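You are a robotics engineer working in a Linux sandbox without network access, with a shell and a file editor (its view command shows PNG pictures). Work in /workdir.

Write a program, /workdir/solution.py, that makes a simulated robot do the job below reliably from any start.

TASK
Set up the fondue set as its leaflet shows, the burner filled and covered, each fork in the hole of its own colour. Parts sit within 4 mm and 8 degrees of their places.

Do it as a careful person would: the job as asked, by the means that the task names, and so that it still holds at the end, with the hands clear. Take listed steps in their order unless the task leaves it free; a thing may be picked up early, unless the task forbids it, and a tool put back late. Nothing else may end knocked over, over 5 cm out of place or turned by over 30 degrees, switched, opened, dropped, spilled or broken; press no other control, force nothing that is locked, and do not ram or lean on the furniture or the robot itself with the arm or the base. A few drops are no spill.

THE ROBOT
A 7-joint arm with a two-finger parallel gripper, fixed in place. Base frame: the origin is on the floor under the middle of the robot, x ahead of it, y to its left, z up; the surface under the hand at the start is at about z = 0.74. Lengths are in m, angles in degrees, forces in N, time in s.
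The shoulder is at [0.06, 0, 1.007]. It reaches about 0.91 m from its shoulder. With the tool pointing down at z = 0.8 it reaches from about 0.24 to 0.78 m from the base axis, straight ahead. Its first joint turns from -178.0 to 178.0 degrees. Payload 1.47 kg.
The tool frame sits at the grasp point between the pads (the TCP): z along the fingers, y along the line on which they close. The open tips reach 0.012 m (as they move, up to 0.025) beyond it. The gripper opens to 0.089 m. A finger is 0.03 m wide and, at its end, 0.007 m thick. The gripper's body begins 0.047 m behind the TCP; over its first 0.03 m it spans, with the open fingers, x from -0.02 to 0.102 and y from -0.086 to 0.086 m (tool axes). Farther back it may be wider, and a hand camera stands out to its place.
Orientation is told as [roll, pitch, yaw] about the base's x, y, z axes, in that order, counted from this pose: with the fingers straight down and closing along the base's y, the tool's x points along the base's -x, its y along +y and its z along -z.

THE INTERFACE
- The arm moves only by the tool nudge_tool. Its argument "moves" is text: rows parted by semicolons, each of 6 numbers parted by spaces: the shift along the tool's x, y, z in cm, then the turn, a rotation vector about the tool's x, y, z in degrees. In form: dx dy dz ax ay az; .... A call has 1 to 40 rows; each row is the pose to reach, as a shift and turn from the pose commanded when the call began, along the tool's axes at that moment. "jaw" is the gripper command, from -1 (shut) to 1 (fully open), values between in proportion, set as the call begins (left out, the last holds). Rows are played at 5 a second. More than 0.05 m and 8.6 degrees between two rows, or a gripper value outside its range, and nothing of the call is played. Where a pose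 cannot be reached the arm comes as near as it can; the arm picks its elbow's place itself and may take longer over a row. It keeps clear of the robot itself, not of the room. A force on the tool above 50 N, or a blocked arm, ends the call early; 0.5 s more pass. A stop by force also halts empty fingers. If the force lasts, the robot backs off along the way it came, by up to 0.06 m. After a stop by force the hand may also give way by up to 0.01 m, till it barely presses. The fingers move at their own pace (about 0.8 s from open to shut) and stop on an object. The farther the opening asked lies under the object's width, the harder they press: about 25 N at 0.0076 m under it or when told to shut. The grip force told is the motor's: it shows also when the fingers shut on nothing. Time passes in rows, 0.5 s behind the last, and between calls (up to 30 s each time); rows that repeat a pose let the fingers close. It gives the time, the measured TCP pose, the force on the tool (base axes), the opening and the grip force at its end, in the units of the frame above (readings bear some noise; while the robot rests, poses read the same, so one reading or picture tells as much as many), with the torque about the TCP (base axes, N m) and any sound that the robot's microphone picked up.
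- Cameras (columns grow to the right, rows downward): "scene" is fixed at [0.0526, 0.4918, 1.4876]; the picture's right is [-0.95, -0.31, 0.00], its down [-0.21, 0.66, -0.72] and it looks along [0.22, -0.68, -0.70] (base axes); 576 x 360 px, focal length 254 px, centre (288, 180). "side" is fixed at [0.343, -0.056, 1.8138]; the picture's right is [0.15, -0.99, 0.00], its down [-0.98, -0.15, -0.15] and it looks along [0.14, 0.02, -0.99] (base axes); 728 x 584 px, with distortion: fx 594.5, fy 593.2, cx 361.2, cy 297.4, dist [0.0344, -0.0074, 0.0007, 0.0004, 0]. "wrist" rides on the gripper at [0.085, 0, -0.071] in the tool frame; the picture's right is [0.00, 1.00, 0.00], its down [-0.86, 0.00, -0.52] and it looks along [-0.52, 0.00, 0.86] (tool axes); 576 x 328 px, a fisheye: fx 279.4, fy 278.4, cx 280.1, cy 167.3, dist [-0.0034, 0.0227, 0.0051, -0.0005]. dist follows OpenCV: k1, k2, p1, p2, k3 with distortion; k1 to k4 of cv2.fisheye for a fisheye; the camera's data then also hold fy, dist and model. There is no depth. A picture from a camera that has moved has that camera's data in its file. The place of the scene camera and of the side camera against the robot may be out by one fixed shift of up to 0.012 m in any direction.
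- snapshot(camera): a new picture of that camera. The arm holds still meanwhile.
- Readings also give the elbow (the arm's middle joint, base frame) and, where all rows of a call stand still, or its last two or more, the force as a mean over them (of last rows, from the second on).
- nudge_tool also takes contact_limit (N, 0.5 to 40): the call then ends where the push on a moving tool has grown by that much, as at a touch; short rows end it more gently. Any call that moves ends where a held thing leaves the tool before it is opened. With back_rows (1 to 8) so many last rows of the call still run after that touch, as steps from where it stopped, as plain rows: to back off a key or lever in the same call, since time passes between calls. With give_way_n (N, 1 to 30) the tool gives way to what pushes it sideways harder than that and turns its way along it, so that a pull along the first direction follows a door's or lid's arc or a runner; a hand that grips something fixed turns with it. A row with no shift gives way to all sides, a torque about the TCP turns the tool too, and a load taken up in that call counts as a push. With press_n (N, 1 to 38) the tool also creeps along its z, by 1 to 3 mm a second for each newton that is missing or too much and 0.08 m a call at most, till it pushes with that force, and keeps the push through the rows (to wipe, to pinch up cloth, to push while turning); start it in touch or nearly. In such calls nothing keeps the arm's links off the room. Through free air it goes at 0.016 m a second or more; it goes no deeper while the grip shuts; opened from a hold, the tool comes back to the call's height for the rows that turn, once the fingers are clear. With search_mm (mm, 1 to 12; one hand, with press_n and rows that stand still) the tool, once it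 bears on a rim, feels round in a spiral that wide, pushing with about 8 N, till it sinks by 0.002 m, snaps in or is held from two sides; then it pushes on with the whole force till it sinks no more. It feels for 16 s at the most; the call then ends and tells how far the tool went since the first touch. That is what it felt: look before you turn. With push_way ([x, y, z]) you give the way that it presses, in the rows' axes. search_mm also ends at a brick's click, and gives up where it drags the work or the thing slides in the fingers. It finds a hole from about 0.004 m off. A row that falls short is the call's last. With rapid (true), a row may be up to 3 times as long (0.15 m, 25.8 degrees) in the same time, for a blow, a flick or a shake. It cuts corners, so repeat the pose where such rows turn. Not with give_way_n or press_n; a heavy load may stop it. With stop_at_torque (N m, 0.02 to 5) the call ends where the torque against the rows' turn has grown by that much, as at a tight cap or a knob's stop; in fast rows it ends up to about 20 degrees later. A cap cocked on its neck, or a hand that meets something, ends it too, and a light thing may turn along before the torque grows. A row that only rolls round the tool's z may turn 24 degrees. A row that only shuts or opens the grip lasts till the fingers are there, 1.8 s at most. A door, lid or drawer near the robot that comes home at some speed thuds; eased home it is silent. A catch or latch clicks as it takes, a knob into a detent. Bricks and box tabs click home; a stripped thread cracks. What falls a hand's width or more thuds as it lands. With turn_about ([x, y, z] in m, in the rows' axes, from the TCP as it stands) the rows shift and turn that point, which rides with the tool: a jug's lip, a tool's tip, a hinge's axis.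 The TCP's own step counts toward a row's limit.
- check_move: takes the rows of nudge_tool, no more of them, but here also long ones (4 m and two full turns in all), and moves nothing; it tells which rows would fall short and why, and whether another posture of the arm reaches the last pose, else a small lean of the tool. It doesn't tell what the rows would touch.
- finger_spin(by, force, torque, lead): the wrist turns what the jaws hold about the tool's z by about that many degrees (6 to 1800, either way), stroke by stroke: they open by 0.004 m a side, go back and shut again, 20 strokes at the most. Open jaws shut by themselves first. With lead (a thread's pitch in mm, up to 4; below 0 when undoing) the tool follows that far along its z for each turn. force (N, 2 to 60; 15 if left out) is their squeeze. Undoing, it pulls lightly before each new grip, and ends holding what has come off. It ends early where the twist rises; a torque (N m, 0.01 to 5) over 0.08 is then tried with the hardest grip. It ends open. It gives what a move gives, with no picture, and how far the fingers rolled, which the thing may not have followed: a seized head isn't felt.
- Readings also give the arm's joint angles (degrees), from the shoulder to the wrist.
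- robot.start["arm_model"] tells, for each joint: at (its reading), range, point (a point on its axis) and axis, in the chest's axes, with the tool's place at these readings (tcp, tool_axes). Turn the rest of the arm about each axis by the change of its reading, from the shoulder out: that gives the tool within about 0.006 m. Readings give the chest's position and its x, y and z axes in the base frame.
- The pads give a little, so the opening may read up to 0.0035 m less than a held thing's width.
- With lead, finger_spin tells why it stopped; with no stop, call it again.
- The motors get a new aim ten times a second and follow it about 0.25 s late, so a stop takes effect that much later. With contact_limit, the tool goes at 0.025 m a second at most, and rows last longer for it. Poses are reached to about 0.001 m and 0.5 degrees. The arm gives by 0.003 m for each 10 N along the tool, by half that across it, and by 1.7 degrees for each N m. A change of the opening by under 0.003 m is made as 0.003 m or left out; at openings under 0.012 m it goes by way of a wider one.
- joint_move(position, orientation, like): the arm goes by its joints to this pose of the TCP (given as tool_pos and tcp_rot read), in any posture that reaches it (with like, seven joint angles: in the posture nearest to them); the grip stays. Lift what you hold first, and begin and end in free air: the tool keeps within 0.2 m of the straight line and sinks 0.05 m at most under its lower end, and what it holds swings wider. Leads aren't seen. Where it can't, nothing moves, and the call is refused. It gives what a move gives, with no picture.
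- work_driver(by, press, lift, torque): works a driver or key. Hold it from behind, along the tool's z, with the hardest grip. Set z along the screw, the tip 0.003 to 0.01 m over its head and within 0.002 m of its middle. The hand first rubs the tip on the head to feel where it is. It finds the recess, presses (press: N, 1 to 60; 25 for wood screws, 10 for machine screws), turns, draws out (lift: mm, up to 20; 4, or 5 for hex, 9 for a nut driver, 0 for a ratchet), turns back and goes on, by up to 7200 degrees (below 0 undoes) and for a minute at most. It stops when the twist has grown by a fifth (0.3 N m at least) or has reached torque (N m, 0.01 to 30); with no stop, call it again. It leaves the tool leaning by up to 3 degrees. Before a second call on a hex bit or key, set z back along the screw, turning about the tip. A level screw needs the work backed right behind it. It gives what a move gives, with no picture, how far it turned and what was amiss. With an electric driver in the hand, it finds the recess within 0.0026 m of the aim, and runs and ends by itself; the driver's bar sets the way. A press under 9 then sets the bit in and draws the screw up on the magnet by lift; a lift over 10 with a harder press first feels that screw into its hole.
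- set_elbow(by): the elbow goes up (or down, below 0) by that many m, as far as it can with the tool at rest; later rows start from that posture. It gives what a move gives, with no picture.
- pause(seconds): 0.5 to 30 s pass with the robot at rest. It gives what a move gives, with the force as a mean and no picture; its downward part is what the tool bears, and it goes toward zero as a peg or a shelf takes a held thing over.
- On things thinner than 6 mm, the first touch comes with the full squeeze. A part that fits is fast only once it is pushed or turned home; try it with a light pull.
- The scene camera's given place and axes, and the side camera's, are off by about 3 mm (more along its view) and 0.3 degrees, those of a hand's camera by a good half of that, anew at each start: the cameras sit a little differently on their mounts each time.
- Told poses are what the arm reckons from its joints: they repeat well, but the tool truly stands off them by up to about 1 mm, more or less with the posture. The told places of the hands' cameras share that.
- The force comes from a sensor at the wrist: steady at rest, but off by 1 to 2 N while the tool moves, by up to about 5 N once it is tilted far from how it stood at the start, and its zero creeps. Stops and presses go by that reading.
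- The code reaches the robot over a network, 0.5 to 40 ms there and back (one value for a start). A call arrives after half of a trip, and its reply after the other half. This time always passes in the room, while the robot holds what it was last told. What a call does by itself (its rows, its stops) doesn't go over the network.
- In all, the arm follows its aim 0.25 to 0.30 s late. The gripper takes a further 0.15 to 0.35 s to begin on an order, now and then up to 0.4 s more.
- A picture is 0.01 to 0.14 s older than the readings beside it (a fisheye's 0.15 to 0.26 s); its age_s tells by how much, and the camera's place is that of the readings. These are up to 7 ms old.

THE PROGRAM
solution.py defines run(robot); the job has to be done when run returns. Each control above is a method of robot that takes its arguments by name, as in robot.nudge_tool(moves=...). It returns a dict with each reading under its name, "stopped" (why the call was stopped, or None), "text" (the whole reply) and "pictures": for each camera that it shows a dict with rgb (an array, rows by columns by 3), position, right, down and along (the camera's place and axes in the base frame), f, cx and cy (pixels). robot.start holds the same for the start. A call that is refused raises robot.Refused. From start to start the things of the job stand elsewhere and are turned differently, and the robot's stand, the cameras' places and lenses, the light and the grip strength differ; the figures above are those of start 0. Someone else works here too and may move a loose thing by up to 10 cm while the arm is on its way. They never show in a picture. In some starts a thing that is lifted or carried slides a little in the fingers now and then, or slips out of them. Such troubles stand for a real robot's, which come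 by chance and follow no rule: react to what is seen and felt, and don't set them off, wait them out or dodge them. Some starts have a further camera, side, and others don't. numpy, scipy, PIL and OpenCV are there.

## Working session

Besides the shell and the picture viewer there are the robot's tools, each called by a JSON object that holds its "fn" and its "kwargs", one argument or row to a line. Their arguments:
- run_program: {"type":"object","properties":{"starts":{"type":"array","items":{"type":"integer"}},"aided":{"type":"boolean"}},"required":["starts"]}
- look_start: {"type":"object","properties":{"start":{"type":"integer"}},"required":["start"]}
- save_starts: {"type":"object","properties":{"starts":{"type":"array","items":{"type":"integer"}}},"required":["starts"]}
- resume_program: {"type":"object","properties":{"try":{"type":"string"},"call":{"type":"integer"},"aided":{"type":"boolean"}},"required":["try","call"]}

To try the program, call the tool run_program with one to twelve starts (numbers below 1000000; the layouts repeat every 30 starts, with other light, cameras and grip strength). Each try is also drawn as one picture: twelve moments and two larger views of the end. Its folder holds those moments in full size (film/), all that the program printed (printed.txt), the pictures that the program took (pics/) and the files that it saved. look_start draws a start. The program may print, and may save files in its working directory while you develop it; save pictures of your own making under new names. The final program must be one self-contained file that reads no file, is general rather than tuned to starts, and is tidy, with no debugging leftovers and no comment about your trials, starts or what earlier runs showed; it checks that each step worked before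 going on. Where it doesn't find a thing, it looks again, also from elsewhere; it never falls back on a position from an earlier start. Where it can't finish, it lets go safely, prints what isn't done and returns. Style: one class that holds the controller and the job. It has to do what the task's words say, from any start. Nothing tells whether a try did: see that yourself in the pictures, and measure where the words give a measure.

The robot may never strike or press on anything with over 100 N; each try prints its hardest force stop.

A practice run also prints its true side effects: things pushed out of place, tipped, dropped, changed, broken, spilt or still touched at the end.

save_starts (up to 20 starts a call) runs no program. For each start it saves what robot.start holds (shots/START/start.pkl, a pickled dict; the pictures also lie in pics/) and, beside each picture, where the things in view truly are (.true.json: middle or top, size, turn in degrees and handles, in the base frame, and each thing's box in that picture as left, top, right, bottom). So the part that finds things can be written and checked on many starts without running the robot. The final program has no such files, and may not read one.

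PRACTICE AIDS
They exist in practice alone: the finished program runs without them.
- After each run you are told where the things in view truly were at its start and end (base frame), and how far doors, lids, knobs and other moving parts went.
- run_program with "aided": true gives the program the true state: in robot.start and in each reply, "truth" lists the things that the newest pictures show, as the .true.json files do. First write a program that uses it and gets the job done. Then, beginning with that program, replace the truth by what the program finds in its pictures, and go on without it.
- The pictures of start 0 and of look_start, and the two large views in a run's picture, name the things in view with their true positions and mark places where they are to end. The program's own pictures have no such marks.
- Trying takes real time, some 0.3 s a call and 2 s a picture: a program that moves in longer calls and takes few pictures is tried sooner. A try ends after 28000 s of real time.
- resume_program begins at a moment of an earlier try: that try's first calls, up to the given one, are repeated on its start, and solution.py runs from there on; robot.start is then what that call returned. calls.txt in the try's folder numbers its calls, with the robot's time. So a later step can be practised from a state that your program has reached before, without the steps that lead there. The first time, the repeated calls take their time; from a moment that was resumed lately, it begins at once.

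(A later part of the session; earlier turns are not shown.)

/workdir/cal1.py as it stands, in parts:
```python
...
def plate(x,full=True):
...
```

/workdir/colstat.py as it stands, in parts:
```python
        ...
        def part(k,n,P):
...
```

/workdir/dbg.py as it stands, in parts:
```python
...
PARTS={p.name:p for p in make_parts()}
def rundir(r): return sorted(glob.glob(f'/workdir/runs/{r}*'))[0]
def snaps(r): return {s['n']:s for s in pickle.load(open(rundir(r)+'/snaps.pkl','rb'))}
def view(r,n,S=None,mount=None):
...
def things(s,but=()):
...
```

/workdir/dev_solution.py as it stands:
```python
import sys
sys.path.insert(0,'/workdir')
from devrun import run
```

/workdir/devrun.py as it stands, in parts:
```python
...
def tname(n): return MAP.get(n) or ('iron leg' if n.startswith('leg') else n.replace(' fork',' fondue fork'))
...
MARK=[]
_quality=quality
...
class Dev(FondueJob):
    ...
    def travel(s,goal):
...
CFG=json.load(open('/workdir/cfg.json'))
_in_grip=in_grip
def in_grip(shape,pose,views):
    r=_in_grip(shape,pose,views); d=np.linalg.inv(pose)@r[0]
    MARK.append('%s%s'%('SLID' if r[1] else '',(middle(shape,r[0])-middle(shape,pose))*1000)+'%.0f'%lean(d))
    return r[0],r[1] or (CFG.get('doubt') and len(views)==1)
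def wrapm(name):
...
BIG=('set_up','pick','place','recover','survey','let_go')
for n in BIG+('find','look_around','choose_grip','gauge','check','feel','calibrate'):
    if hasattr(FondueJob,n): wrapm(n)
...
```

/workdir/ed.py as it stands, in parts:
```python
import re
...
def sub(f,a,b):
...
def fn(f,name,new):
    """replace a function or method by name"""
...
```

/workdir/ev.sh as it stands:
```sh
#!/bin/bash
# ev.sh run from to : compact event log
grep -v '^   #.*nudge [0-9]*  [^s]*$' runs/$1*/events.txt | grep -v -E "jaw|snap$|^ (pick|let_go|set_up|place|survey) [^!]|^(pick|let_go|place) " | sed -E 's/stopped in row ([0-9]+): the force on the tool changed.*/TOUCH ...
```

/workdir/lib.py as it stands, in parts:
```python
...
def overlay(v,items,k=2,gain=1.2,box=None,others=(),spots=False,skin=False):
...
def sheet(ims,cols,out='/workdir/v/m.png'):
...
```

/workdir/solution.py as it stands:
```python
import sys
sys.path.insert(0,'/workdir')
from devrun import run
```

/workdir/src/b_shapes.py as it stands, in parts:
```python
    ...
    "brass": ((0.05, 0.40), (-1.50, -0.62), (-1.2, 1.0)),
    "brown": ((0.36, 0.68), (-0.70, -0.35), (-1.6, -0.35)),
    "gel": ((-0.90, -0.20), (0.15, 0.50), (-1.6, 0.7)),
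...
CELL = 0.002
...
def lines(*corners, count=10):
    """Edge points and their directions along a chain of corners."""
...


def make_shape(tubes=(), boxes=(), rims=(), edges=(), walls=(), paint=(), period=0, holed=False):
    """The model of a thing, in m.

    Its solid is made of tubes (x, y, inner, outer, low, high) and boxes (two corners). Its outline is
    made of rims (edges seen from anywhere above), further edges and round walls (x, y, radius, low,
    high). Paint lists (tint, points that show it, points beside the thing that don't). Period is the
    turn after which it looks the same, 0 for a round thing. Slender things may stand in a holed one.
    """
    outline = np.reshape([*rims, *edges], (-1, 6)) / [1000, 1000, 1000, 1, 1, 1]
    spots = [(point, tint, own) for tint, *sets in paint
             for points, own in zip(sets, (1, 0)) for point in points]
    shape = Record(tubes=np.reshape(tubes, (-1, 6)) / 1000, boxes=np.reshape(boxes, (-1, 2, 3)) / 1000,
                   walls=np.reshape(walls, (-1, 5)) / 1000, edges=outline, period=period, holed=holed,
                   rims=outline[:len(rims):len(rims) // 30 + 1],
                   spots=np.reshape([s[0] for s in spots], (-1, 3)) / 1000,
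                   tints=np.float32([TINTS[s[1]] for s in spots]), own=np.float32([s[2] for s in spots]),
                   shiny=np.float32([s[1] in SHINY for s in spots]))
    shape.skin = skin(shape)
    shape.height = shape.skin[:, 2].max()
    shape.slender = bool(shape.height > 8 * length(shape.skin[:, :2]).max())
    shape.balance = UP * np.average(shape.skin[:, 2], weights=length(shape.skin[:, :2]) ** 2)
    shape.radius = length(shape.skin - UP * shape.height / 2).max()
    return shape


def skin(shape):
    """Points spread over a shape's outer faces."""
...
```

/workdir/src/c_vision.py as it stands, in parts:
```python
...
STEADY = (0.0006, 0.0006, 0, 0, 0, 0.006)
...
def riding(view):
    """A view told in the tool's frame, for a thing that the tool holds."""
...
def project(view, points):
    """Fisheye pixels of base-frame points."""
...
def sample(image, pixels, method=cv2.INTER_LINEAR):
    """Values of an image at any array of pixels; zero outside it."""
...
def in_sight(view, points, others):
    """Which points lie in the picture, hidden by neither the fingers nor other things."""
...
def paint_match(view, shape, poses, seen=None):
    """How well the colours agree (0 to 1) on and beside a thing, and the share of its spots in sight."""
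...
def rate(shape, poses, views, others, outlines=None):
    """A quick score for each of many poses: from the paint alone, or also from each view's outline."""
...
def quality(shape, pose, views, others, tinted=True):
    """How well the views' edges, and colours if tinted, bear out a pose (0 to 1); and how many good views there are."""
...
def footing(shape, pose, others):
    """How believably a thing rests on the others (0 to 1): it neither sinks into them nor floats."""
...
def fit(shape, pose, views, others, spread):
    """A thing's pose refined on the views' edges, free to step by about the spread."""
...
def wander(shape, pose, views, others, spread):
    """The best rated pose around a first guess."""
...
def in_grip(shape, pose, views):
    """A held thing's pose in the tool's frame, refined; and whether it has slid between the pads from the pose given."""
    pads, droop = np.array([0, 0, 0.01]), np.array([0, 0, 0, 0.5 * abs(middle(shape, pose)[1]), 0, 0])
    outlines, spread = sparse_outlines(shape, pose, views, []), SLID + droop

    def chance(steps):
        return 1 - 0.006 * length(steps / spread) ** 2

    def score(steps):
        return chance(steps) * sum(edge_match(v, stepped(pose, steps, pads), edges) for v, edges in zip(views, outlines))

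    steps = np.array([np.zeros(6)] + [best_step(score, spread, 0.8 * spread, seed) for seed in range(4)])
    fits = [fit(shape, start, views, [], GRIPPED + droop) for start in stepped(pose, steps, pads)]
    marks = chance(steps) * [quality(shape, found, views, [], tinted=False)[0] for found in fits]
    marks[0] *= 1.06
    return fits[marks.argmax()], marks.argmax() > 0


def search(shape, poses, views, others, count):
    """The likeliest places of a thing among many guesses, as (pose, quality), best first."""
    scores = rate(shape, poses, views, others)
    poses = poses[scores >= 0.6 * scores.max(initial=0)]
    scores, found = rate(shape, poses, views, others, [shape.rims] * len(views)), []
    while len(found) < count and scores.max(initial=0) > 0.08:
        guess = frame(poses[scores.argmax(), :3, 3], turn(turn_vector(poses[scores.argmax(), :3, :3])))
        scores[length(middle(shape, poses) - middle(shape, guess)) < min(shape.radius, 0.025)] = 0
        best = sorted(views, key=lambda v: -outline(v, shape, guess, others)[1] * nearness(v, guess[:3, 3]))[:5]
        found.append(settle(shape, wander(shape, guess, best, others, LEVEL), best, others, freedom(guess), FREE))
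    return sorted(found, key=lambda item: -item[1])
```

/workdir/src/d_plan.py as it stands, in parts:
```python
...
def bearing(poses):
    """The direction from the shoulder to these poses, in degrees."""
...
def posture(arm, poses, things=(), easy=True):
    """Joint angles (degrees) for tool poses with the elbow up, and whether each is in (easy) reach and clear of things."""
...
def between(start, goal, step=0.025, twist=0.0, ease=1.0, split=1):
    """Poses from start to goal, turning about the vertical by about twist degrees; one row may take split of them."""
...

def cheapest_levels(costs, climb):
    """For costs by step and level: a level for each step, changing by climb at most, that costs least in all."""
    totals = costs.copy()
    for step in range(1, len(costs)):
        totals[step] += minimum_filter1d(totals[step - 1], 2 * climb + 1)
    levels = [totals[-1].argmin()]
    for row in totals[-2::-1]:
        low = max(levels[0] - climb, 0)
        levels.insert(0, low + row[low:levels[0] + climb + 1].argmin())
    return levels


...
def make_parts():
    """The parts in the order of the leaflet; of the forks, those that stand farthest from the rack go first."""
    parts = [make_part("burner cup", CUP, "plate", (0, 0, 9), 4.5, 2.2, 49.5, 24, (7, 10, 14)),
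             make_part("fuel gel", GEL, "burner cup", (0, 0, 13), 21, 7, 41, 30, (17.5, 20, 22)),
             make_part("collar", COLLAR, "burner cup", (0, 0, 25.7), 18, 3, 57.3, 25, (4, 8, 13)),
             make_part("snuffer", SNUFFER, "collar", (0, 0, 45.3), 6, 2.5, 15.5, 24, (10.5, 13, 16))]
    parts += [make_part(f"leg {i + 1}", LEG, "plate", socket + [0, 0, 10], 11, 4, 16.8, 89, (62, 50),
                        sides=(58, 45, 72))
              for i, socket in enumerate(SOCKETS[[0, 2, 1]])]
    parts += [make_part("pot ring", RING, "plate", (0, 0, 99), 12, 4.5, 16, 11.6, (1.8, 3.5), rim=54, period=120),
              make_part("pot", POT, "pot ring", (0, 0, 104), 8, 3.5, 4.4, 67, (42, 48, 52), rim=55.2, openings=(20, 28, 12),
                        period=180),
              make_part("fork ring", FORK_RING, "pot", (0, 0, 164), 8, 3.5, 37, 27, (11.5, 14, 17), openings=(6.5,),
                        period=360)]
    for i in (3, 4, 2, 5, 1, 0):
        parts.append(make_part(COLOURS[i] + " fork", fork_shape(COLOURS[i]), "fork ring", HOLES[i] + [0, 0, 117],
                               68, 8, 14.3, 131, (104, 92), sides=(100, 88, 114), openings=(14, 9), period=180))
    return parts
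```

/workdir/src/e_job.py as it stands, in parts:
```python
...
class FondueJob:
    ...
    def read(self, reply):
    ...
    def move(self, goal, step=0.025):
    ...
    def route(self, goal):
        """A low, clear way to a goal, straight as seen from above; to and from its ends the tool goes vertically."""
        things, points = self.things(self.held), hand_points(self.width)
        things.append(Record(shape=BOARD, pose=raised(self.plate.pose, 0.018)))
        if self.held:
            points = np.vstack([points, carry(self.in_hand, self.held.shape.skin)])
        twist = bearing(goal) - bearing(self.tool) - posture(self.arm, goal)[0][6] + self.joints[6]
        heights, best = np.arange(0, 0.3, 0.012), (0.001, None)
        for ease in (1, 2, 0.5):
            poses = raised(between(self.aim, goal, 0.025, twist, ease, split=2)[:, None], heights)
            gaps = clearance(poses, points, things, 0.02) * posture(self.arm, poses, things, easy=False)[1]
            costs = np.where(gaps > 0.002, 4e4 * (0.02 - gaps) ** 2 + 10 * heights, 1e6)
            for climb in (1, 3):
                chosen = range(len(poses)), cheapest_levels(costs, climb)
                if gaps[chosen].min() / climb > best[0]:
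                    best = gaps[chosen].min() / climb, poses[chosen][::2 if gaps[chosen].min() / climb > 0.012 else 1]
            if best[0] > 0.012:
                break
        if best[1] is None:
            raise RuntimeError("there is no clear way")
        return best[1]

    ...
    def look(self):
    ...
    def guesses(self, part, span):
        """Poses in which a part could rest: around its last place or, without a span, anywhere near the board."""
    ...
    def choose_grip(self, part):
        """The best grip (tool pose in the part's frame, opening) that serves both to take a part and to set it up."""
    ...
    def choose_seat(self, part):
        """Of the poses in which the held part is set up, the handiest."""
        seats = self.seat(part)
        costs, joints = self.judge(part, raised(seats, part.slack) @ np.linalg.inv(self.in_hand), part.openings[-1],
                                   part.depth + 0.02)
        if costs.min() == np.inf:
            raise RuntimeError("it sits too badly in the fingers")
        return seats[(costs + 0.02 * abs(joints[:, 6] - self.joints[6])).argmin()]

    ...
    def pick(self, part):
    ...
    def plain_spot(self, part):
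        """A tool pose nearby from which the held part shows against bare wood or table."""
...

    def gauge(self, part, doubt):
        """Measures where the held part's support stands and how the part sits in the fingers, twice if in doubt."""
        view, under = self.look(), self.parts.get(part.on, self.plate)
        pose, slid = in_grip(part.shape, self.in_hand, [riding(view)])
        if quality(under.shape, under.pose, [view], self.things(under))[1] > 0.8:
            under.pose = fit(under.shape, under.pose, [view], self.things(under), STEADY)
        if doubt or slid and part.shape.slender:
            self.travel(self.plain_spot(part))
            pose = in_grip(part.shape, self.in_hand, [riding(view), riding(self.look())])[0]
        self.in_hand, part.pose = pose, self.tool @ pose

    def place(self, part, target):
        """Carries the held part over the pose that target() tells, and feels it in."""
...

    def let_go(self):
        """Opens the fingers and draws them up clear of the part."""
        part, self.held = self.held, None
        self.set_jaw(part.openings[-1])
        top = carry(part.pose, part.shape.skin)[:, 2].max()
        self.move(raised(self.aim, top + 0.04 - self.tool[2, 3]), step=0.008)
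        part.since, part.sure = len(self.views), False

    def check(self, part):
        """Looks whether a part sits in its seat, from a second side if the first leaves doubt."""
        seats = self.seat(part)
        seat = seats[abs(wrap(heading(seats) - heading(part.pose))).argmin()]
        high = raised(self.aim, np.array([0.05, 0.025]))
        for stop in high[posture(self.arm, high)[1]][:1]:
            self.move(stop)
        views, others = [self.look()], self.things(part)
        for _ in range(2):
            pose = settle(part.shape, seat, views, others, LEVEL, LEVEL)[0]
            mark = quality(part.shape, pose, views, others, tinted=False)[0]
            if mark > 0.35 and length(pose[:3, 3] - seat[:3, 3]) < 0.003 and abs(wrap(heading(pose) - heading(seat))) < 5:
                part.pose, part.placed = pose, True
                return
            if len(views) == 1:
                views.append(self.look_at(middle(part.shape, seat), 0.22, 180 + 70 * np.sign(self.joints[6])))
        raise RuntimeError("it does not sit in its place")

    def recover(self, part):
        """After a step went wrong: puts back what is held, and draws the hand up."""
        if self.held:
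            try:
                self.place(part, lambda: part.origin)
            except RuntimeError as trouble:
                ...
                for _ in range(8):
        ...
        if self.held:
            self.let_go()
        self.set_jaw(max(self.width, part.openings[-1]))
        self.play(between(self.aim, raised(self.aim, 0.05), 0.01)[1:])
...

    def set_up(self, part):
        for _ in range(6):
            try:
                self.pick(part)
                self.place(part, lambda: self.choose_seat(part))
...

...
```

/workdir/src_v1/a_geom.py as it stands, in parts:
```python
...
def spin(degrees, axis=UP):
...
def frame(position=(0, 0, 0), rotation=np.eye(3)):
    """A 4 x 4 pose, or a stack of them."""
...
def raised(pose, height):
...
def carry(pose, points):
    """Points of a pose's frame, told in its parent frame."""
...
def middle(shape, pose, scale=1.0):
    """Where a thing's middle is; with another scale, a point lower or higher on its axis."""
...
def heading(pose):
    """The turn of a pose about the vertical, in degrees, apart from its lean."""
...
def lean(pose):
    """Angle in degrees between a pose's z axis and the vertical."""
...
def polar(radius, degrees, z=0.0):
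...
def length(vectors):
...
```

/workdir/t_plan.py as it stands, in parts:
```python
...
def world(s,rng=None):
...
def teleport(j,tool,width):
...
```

```bash
cd /workdir; export OMP_NUM_THREADS=1; cat > t_r.py <<'EOF'
from dbg import *
from t_plan import world,teleport
def at_snap(r,n):
    S=snaps(r); s=S[n]; j=world(int(rundir(r).split('start')[1])%30); j.plate.pose=s['plate']
    for f,p in zip(j.furniture,s['furniture']): f.pose=p
    for k,(p,sure,placed) in s['parts'].items(): q=j.parts[k]; q.pose,q.sure,q.placed=p,sure,placed
    teleport(j,s['tool'],s['width']); return j
if __name__=='__main__':
    j=at_snap('020_start13',660); print(j.joints); j.joints[6]=66
    p=j.parts['red fork']; g,o=j.choose_grip(p); goal=raised(p.pose@g,.11); j.width=o
    print(posture(j.arm,goal))
    twist = bearing(goal) - bearing(j.tool) - posture(j.arm, goal)[0][6] + j.joints[6]; print(twist)
    for e in (1,2,.5):
        P=between(j.aim,goal,.025,twist,e); J,f=posture(j.arm,P,j.things(),easy=False); print(np.c_[J,f].round(0)[::2] if e==1 else f*1)
EOF
python3 t_r.py
```

```text
[-26.7545  41.21     0.      59.2367  57.4076 123.4416  61.9709]
(array([-15.1007,  38.1692,   0.    ,  61.3543,   2.7394,  70.8294, -15.7762]), array(True))
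71.08707069820836
[[-27.  41.   0.  59.  57. 123.  62.   1.]
 [-25.  60.   0.  25.  56. 134.  69.   0.]
 [-23.  66.   0.  11.  47. 140.  63.   0.]
 [-21.  65.   0.  10.  34. 141.  52.   0.]
 [-18.  65.   0.   8.  24. 139.  41.   0.]
 [-16.  65.   0.   7.  15. 135.  31.   0.]
 [-14.  65.   0.   6.   9. 130.  22.   0.]
 [-13.  65.   0.   6.   4. 124.  14.   0.]
 [-13.  66.   0.   6.   1. 117.   6.   0.]
 [-13.  51.   0.  34.  -0.  96.  -2.   1.]
 [-14.  41.   0.  55.   1.  78. -11.   1.]]
[1 1 1 1 1 1 1 1 0 0 0 0 0 0 0 0 0 0 0 0 0 0 0 0 0 0 0 0 0 0 0 0 0 0 0 0 0 0 0 0 1 1 1]
[1 1 1 0 0 0 0 0 0 0 0 0 0 0 0 0 0 0 0 0 0 1 1 1 1 1 1 1 1 1 1 1 1 1 1 1 1 1 1 1 1 1 1]
```

```bash
cd /workdir; export OMP_NUM_THREADS=1; cat > /tmp/e.py <<'EOF'
import sys; sys.path.insert(0,'/workdir')
from ed import *
sub(D,'''def cheapest_levels(''','''def tracks(start, goal, twist):
    """Ways from start to goal, two poses to a row: straight, turning evenly, late or early; then bent toward the robot."""
    straight = [between(start, goal, 0.025, twist, ease, 2) for ease in (1, 2, 0.5)]
    yield from straight
    halfway = straight[0][len(straight[0]) // 2]
    for bend in (0.1, 0.2):
        via = frame(polar(-bend, bearing(halfway))) @ halfway
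        yield np.concatenate([between(start, via, 0.025, twist / 2, split=2), between(via, goal, 0.025, twist / 2, split=2)[1:]])


def cheapest_levels(''')
sub(E,'''        for ease in (1, 2, 0.5):
            poses = raised(between(self.aim, goal, 0.025, twist, ease, split=2)[:, None], heights)
''','''        for track in tracks(self.aim, goal, twist):
            poses = raised(track[:, None], heights)
''')
sub(E,'"""A low, clear way to a goal, straight as seen from above; to and from its ends the tool goes vertically."""','"""A low, clear way to a goal; to and from its ends the tool goes vertically."""')
sub(D,'"pot ring", (0, 0, 104), 8, 3.5,','"pot ring", (0, 0, 104), 8, 4.8,')
EOF
python3 /tmp/e.py; python3 -c "
from t_r import *
j=at_snap('020_start13',660); j.joints[6]=66
p=j.parts['red fork']; g,o=j.choose_grip(p); goal=raised(p.pose@g,.11); j.width=o; r=j.route(goal); print(len(r),r[::3,:3,3])
"
W=170 ./ev.sh 020_start22 | sed -n '/^set_up green/,$p' | grep -v '^ #' | cut -c1-150 | tail -22; grep -n -E "snap$|^ find|recover" runs/020_start13/events.txt | sed -n '/recover yellow/,$p' | cut -c1-30 | tr '\n' ' ' | sed 's/ \+/ /g' | cut -c1-1500
```

```text
24 [[ 0.5895 -0.0332  1.0889]
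 [ 0.5546 -0.0427  1.076 ]
 [ 0.5197 -0.0523  1.0631]
 [ 0.4848 -0.0618  1.0502]
 [ 0.4838 -0.0766  1.0377]
 [ 0.5504 -0.1021  1.0258]
 [ 0.617  -0.1275  1.014 ]
 [ 0.6836 -0.153   1.0022]]
 recover green fork [ 502.5 -108.1 758.9] l90 h-6 ERR [ 1.5 0.9 -0.1] tilt 90 yaw -96 0.0s
 find green fork [ 503.1 -108.8 758.9] l90 h-6 ERR [ 2.1 0.2 -0.1] tilt 90 yaw -96 True 0.43 0.16 0.08 0.07 0.06 0.43 0.0 0.0 1.3s
 choose_grip !! there is no room to grip it []
 pick !! there is no room to grip it []
recover green fork ...
 recover green fork [ 503.1 -108.8 758.9] l90 h-6 ERR [ 2.1 0.2 -0.1] tilt 90 yaw -96 0.0s
 find green fork [ 503.1 -109.1 758.9] l90 h-6 ERR [ 2.1 -0.1 -0.1] tilt 90 yaw -96 True 0.15 0.44 0.15 0.09 0.07 0.44 0.0 0.0 1.2s
 choose_grip !! there is no room to grip it []
 pick !! there is no room to grip it []
recover green fork ...
 recover green fork [ 503.1 -109.1 758.9] l90 h-6 ERR [ 2.1 -0.1 -0.1] tilt 90 yaw -96 0.0s
 find green fork [ 503.2 -109.1 758.9] l90 h-6 ERR [ 2.2 -0.1 -0.1] tilt 90 yaw -96 True 0.15 0.43 0.08 0.07 0.05 0.43 0.0 0.0 1.4s
 choose_grip !! there is no room to grip it []
 pick !! there is no room to grip it []
recover green fork ...
 recover green fork [ 503.2 -109.1 758.9] l90 h-6 ERR [ 2.2 -0.1 -0.1] tilt 90 yaw -96 0.0s
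 find green fork [ 503. -108.9 758.9] l90 h-6 ERR [ 2. 0.1 -0.1] tilt 90 yaw -96 True 0.15 0.43 0.08 0.07 0.05 0.43 0.0 0.0 1.3s
 choose_grip !! there is no room to grip it []
 pick !! there is no room to grip it []
recover green fork ...
 recover green fork [ 503. -108.9 758.9] l90 h-6 ERR [ 2. 0.1 -0.1] tilt 90 yaw -96 0.0s
 set_up !! green fork: it could not be set up []
836:recover yellow fork ... 842: #572 snap 845: #575 snap 860: recover yellow fork [ 607 864: #585 snap 865: find yellow fork [ 607.5 868: #588 snap 869: find yellow fork [ 607.5 873: #592 snap 874: find yellow fork [ 607.5 878: #596 snap 879: find yellow fork [ 607.5 882: #599 snap 883: find yellow fork [ 607.5 886: #602 snap 887: find yellow fork [ 607.5 891: #606 snap 892: find yellow fork [573.1 - 897: #610 snap 898: find yellow fork [573.1 - 902: #613 snap 903: find yellow fork [573.1 - 906: #616 snap 907: find yellow fork [573.1 - 911: #620 snap 912: find yellow fork [573.1 - 916: #624 snap 917: find yellow fork [573.1 - 920: #627 snap 921: find yellow fork [573.1 - 924: #630 snap 925: find yellow fork [ 594.3 929: #633 snap 933: #636 snap 946: #645 snap 950: #649 snap 966: #660 snap 974:recover red fork ... 977: recover red fork [ 730.2 980:recover red fork ... 983: recover red fork [ 730.2 986:recover red fork ... 989: recover red fork [ 730.2 992:recover red fork ... 995: recover red fork [ 730.2 998:recover red fork ... 1001: recover red fork [ 730.2 1004:recover red fork ... 1007: recover red fork [ 730.2 
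```

```bash
cd /workdir; export OMP_NUM_THREADS=1; python3 -c "
from dbg import *
print(sorted(snaps('020_start22'))[-14:])
S=snaps('020_start13'); p=S[636]['parts']['yellow fork'][0]; sh=PARTS['yellow fork'].shape; ims=[]
for n in (585,588,592,596,599,602,606,620,624,627,630,633):
    v=view('020_start13',n,S); T=things(v.snap,['yellow fork']); q=quality(sh,p,[v],T); e=quality(sh,p,[v],T,False)
    print(n,'q %.2f w %.2f e %.2f'%(*q,e[0]),'paint %.2f'%paint_match(v,sh,p,in_sight(v,carry(p,sh.spots),T))[0],'rate %.2f %.2f'%(rate(sh,p[None],[v],T)[0],rate(sh,p[None],[v],T,[sh.rims])[0]))
    im=overlay(v,[(sh,p)],k=4,box=330,others=T); cv2.putText(im,str(n),(5,20),0,0.7,(0,255,255),2); ims.append(im)
sheet(ims,4)
"
```

```text
[570, 573, 577, 582, 586, 589, 592, 596, 600, 603, 608, 613, 618, 623]
585 q 0.26 w 0.71 e 0.43 paint 0.60 rate 0.49 0.05
588 q 0.32 w 0.71 e 0.53 paint 0.60 rate 0.48 0.11
592 q 0.31 w 0.46 e 0.45 paint 0.70 rate 0.53 0.22
596 q 0.38 w 1.21 e 0.65 paint 0.58 rate 0.50 0.14
599 q 0.42 w 0.83 e 0.54 paint 0.79 rate 0.69 0.11
602 q 0.45 w 0.33 e 0.47 paint 0.97 rate 0.72 0.25
606 q 0.28 w 0.13 e 0.31 paint 0.90 rate 0.06 0.01
620 q 0.22 w 0.12 e 0.23 paint 0.98 rate 0.46 0.12
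624 q 0.38 w 1.21 e 0.66 paint 0.58 rate 0.50 0.13
627 q 0.40 w 0.83 e 0.52 paint 0.78 rate 0.68 0.09
630 q 0.48 w 0.33 e 0.49 paint 0.97 rate 0.72 0.30
633 q 0.34 w 3.38 e 0.53 paint 0.64 rate 0.61 0.15
```

View /workdir/v/m.png

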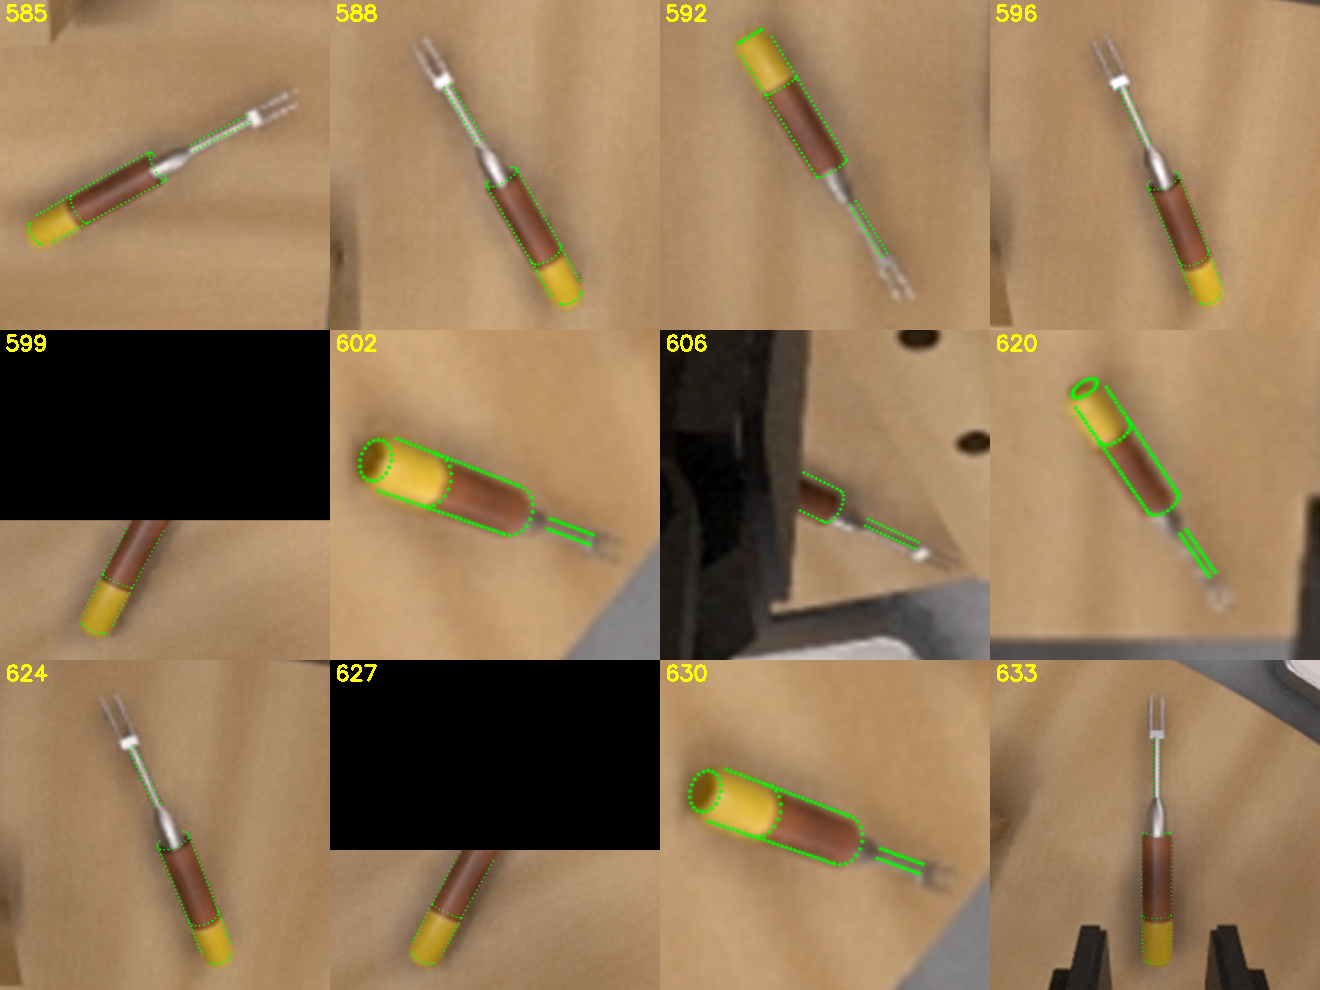

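```bash
cd /workdir; export OMP_NUM_THREADS=1; python3 -c "
from dbg import *
np.set_printoptions(precision=2)
for r,name,k,N in (('020_start13','yellow fork',636,(585,596,633)),('020_start22','green fork',623,(623,618))):
  S=snaps(r); p=S[k]['parts'][name][0]; sh=PARTS[name].shape
  for n in N:
    v=view(r,n,S); q=fit(sh,p,[v],[],LEVEL); val=sample(v.tints,project(v,carry(q,sh.spots)))[sh.own>0]
    print(n,quality(sh,q,[v],[]),quality(sh,q,[v],[],False)[0]); print(val[:,:3].T)
"; sed -i 's/^if __name__.*/&/' t_r.py; python3 dbg.py 020_start22 623 603
```

```text
585 (np.float64(0.4174788794973453), np.float64(0.7006968320176785)) 0.632542246430926
[[ 0.21  0.18  0.19  0.18  0.19  0.21  0.18  0.19  0.27  0.34  0.33  0.34]
 [-0.84 -1.22 -1.41 -1.53 -1.4  -1.51 -1.51 -1.29 -0.14 -0.14 -0.14 -0.15]
 [ 0.13  0.15  0.13  0.11  0.05 -0.    0.14  0.14 -0.22 -0.27 -0.34 -0.32]]
596 (np.float64(0.4878718039346161), np.float64(1.2040859594070994)) 0.7579652107318664
[[ 0.35  0.18  0.19  0.19  0.19  0.18  0.19  0.19  0.2   0.43  0.42  0.41]
 [-0.78 -1.34 -1.51 -1.56 -1.45 -1.57 -1.62 -1.44 -0.07 -0.23 -0.21 -0.22]
 [-0.04  0.24  0.23  0.22  0.15  0.13  0.23  0.22 -0.21 -0.24 -0.35 -0.33]]
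633 (np.float64(0.4717517503008591), np.float64(3.375)) 0.7147749635328681
[[ 0.2   0.21  0.21  0.22  0.21  0.22  0.21  0.23  0.34  0.32  0.3   0.34]
 [-0.99 -1.31 -1.46 -1.59 -1.61 -1.62 -1.72 -1.72 -0.14 -0.11 -0.11 -0.14]
 [-0.01 -0.02 -0.03 -0.02 -0.08 -0.08 -0.02 -0.04 -0.14 -0.3  -0.54 -0.57]]
623 (np.float64(0.47481477039082776), np.float64(1.2899645641641995)) 0.7124676962182234
[[-0.54 -0.47 -0.57 -0.78 -0.63 -0.79 -0.76 -0.62  0.39  0.41  0.41  0.43]
 [-0.43 -0.37 -0.44 -0.62 -0.69 -0.7  -0.7  -0.68 -0.19 -0.21 -0.23 -0.25]
 [-0.21 -0.18 -0.24 -0.38 -0.6  -0.55 -0.4  -0.45 -0.46 -0.41 -0.36 -0.29]]
618 (np.float64(0.4826177928641378), np.float64(1.2923224651858334)) 0.7267204792474419
[[-0.53 -0.47 -0.57 -0.77 -0.64 -0.78 -0.77 -0.63  0.4   0.39  0.41  0.44]
 [-0.43 -0.37 -0.44 -0.63 -0.69 -0.7  -0.69 -0.68 -0.2  -0.21 -0.23 -0.24]
 [-0.21 -0.16 -0.22 -0.34 -0.57 -0.51 -0.38 -0.43 -0.48 -0.42 -0.39 -0.3 ]]
```

View /workdir/v/m.png

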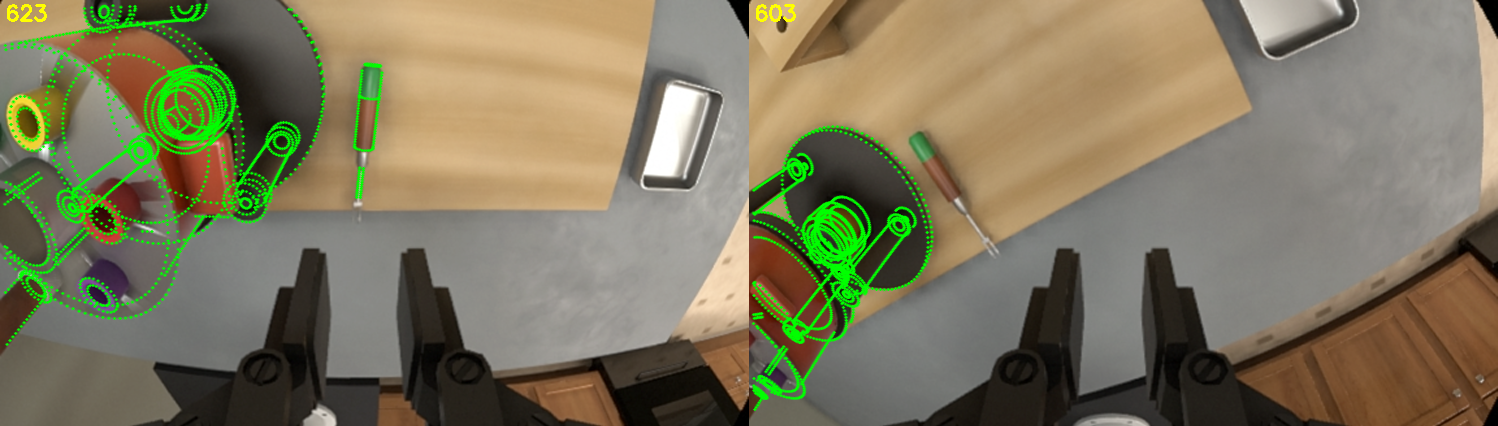

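```bash
cd /workdir; export OMP_NUM_THREADS=1; grep -c "slipped" runs/01[7-9]*/events.txt runs/020*/events.txt | tr '\n' ' ' | sed 's/runs.//g; s/.events.txt//g'; echo; grep -H -B1 "!! it slipped" runs/01[7-9]*/events.txt runs/020*/events.txt | grep '#' | cut -c1-170; cat > /tmp/e.py <<'EOF'
import sys; sys.path.insert(0,'/workdir')
from ed import *
sub(B,'"brown": ((0.36, 0.68), (-0.70, -0.35), (-1.6, -0.35)),','"brown": ((0.33, 0.68), (-0.70, -0.15), (-1.6, -0.28)),')
sub(C,'''    scores = rate(shape, poses, views, others)
    poses = poses[scores >= 0.6 * scores.max(initial=0)]
    scores, found = rate(shape, poses, views, others, [shape.rims] * len(views)), []
''','''    scores = rate(shape, poses, views, others)
    poses = poses[scores >= 0.6 * scores.max(initial=0)]
    scores, found, fallen = np.zeros(len(poses)), [], lean(poses) > 45
    for some, edges in ((~fallen, shape.rims), (fallen, shape.flanks)):
        scores[some] = rate(shape, poses[some], views, others, [edges] * len(views))
''')
sub(B,'''    shape.skin = skin(shape)
''','''    flanks = [edge for x, y, radius, low, high in walls[:1] for side in (-1, 1)
              for edge in lines((x, y + side * radius, low), (x, y + side * radius, high))]
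    shape.flanks = np.vstack([shape.rims[::4], np.reshape(flanks, (-1, 6)) / units])
    shape.skin = skin(shape)
''')
sub(B,'''    outline = np.reshape([*rims, *edges], (-1, 6)) / [1000, 1000, 1000, 1, 1, 1]
''','''    units = [1000, 1000, 1000, 1, 1, 1]
    outline = np.reshape([*rims, *edges], (-1, 6)) / units
''')
fn(E,'seat','''
    def seat(self, part, pull=0.0007):
        """The poses in which a part is set up: on its support as that really stands, pulled toward the plate's axis."""
        under, plate = self.parts.get(part.on, self.plate).pose, self.plate.pose
        off = plate[:2, 3] - under[:2, 3]
        centre = under[:2, 3] + off * pull / max(length(off), pull)
        position = np.r_[centre, plate[2, 3]] + spin(heading(under)) @ part.seat
        return frame(position, spin(heading(plate) + np.arange(0, 360, part.period)))
''')
fn(E,'gauge','''
    def gauge(self, part, doubt):
        """Measures where the held part's support stands and how the part sits in the fingers, twice if in doubt."""
        view, under = self.look(), self.parts.get(part.on, self.plate)
        pose = in_grip(part.shape, self.in_hand, [riding(view)])
        if quality(under.shape, under.pose, [view], self.things(under))[1] > 0.8:
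            under.pose = fit(under.shape, under.pose, [view], self.things(under), STEADY)
        if doubt or length(((self.tool @ pose) - part.pose)[:2, 3]) > 0.0025:
            self.travel(self.plain_spot(part))
            pose = in_grip(part.shape, self.in_hand, [riding(view), riding(self.look())])
        self.in_hand, part.pose = pose, self.tool @ pose
''')
sub(C,'''    """A held thing's pose in the tool's frame, refined; and whether it has slid between the pads from the pose given."""''','''    """A held thing's pose in the tool's frame, from the pose it had: it may have slid between the pads or drooped."""''')
sub(C,'''    return fits[marks.argmax()], marks.argmax() > 0''','''    return fits[marks.argmax()]''')
sub(E,'''    def let_go(self):''','''    def centre(self, part):
        """With a part seated and still held, draws it and its support to the plate's axis if they stand off it."""
        shift = (self.seat(part, pull=1) - self.seat(part))[0, :3, 3]
        if length(shift) > 0.001 and not part.shape.slender:
            under = self.parts[part.on]
            self.move(frame(shift) @ self.aim, step=0.001)
            under.pose = frame(shift) @ under.pose

    def let_go(self):''')
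sub(E,'''                self.let_go()
                self.check(part)''','''                self.centre(part)
                self.let_go()
                self.check(part, 0.0027 if attempt < 3 else 0.0036)''')
sub(E,'''        for _ in range(6):
            try:
                self.pick(part)''','''        for attempt in range(6):
            try:
                self.pick(part)''')
sub(E,'def check(self, part):','def check(self, part, tolerance):')
sub(E,'''        seats = self.seat(part)
        seat = seats[abs''','''        seats = self.seat(part, pull=0.0007 if part.shape.slender else 1)
        seat = seats[abs''')
sub(E,'length(pose[:3, 3] - seat[:3, 3]) < 0.003 and','length(pose[:3, 3] - seat[:3, 3]) < tolerance and')
s=open('/workdir/devrun.py').read()
s=s.replace('''    r=_in_grip(shape,pose,views); d=np.linalg.inv(pose)@r[0]
    MARK.append('%s%s'%('SLID' if r[1] else '',(middle(shape,r[0])-middle(shape,pose))*1000)+'%.0f'%lean(d))
    return r[0],r[1] or (CFG.get('doubt') and len(views)==1)''','''    n=len(MARK); r=_in_grip(shape,pose,views); d=np.linalg.inv(pose)@r; del MARK[n+1:]
    MARK.append('%s'%((r[:3,3]-pose[:3,3])*1000)+'%.0f q%.2f'%(lean(d),_quality(shape,r,views,[],False)[0]))
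    return r''')
s=s.replace("'check','feel','calibrate'","'check','feel','calibrate','centre'")
open('/workdir/devrun.py','w').write(s)
EOF
python3 /tmp/e.py; echo '{}' > cfg.json; cat > t_l.py <<'EOF'
from t_r import *
r,name=sys.argv[1:3]; N=list(map(int,sys.argv[3:])); S=snaps(r); j=at_snap(r,N[0]); p=j.parts[name]; p.origin=p.pose
for n in N:
    j.views.append(view(r,n,S)); t0=time.time(); pose=p.pose
    F=search(p.shape,j.guesses(p,.14),j.views,j.things(p),5)
    T=[t for t in S[n]['truth'] if t['name']==tname(name)]
    print(n,[(round(m,2),(middle(p.shape,q)*1000).round(),round(lean(q))) for q,m in F[:3]],T and T[0]['centre'],'%.1fs'%(time.time()-t0))
EOF
python3 t_l.py 020_start13 "yellow fork" 585 588 592 596 | sed 's/np.float64//g; s/array//g'
```

```text
017_start0:0 017_start10:0 018_start2:1 018_start21:0 018_start25:2 019_start13:0 019_start17:0 019_start18:0 019_start22:3 019_start23:0 019_start5:0 020_start13:0 020_start2:0 020_start22:1 
runs/018_start2/events.txt-   #225 t373 nudge 9  [509.9 240.1 889.5] [   0.1    0.2 -162. ] w0.0 F [-0.3  0.2 -0.2] J3 28 J7 16 stopped in row 9: the held thing left the 
runs/018_start25/events.txt-   #94 t174 nudge 11  [ 742.1 -416.2  848.5] [  -0.1   42.1 -164.9] w22.0 F [0.2 0.  0.1] J3 19 J7 -73 stopped in row 4: the held thing left t
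runs/018_start25/events.txt-   #111 t204 nudge 11  [ 741.9 -416.7  862.4] [  -0.1   42.  -165.3] w44.7 F [ 0.  -0.2 -0.2] J3 20 J7 -72 stopped in row 5: the held thing le
runs/019_start22/events.txt-   #90 t164 nudge 5  [700.3 -63.  811.2] [  0.1   0.1 -90.1] w3.6 F [ 0.3 -0.3 -0.4] J3 21 J7 -86 stopped in row 1: the held thing left the to
runs/019_start22/events.txt-   #106 t192 nudge 5  [701.5 -62.7 860.6] [  0.2   0.  -90.2] w15.6 F [-0.4  0.1 -0.3] J3 20 J7 -87 stopped in row 4: the held thing left the 
runs/019_start22/events.txt-   #173 t299 nudge 9  [556.7  84.5 875.4] [   0.     0.  -151.2] w0.0 F [ 0.1 -0.6  0. ] J3 12 J7 -17 stopped in row 5: the held thing left th
runs/020_start22/events.txt-   #116 t203 nudge 14  [ 571.3 -249.3  828.6] [  0.2   0.3 156.3] w0.0 F [-0.1 -0.1 -0.2] J3 -3 J7 -3 stopped in row 3: the held thing left thTraceback (most recent call last):
  File "/workdir/t_l.py", line 5, in <module>
    F=search(p.shape,j.guesses(p,.14),j.views,j.things(p),5)
                     ~~~~~~~~~^^^^^^^
  File "/workdir/src/e_job.py", line 220, in guesses
    poses = resting(shape, families, others, low, high + 0.09 * UP, stride)
  File "/workdir/src/b_shapes.py", line 134, in resting
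    under = np.array([heights[border + i::stride, border + j::stride][:len(rows), :len(columns)]
            ~~~~~~~~^^^^^^^^^^^^^^^^^^^^^^^^^^^^^^^^^^^^^^^^^^^^^^^^^^^^^^^^^^^^^^^^^^^^^^^^^^^^
                      for i, j in np.int32(np.round(points[:, :2] / CELL))]).reshape(len(points), -1)
                      ^^^^^^^^^^^^^^^^^^^^^^^^^^^^^^^^^^^^^^^^^^^^^^^^^^^^^^
ValueError: setting an array element with a sequence. The requested array has an inhomogeneous shape after 1 dimensions. The detected shape was (128,) + inhomogeneous part.
```

```bash
cd /workdir; export OMP_NUM_THREADS=1; python3 -c "
from ed import *
sub(B,'border = int(1.4 * shape.radius / CELL) + 2','border = int(length(shape.skin - shape.balance).max() / CELL) + 2')
"; python3 t_l.py 020_start13 "yellow fork" 585 588 592 596 | sed 's/np.float64//g; s/array//g'; cp dev_solution.py solution.py
```

```text
585 [((0.62), ([ 597., -271.,  770.]), 96), ((0.59), ([ 593., -271.,  758.]), 90), ((0.11), ([ 550., -171.,  758.]), 90)] [0.594, -0.271, 0.759] 1.2s
588 [((0.64), ([ 595., -271.,  763.]), 91), ((0.64), ([ 595., -271.,  763.]), 91), ((0.21), ([ 575., -277.,  758.]), 90)] [0.594, -0.271, 0.759] 2.1s
592 [((0.64), ([ 594., -271.,  763.]), 92), ((0.64), ([ 594., -271.,  763.]), 92), ((0.21), ([ 575., -278.,  758.]), 90)] [0.594, -0.271, 0.759] 2.6s
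596 [((0.68), ([ 595., -271.,  763.]), 92), ((0.68), ([ 595., -271.,  763.]), 92), ((0.2), ([ 574., -278.,  758.]), 90)] [0.594, -0.271, 0.759] 3.3s
```

```bash
cd /workdir; export OMP_NUM_THREADS=1; cat > t_l2.py <<'EOF'
from t_r import *
r,name='020_start13','yellow fork'; S=snaps(r); j=at_snap(r,585); p=j.parts[name]; sh=p.shape; V=[view(r,n,S) for n in (585,588,592,596,633)]
p0=S[636]['parts'][name][0]; O=j.things(p)
a=fit(sh,p0,V[:4],O,LEVEL); b=fit(sh,p0,V[:4],O,FREE); c=fit(sh,wander(sh,p0,V[:4],O,FREE),V[:4],O,FREE)
for q in (a,b,c): print(middle(sh,q)*1000,lean(q),[round(quality(sh,q,[v],O,False)[0],2) for v in V],quality(sh,q,V[:4],O)[0],footing(sh,q,O))
print(j.plate.pose[2,3])
sheet([overlay(v,[(sh,q)],k=5,box=480,others=O,spots=True) for q in (a,c) for v in V[:4]],4)
EOF
python3 t_l2.py | sed 's/np.float64//g'
```

```text
[ 593.9539 -270.8973  758.774 ] 89.99999999999999 [(0.53), (0.53), (0.49), (0.75), (0.69)] 0.590563730143981 1.0
[ 594.6117 -271.4296  762.5053] 91.74621977150257 [(0.62), (0.68), (0.51), (0.75), (0.6)] 0.6806690247418419 1.0
[ 594.5969 -271.4013  762.5501] 91.83080857711153 [(0.62), (0.68), (0.52), (0.75), (0.59)] 0.6822558807190026 1.0
0.7521682637205928
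```

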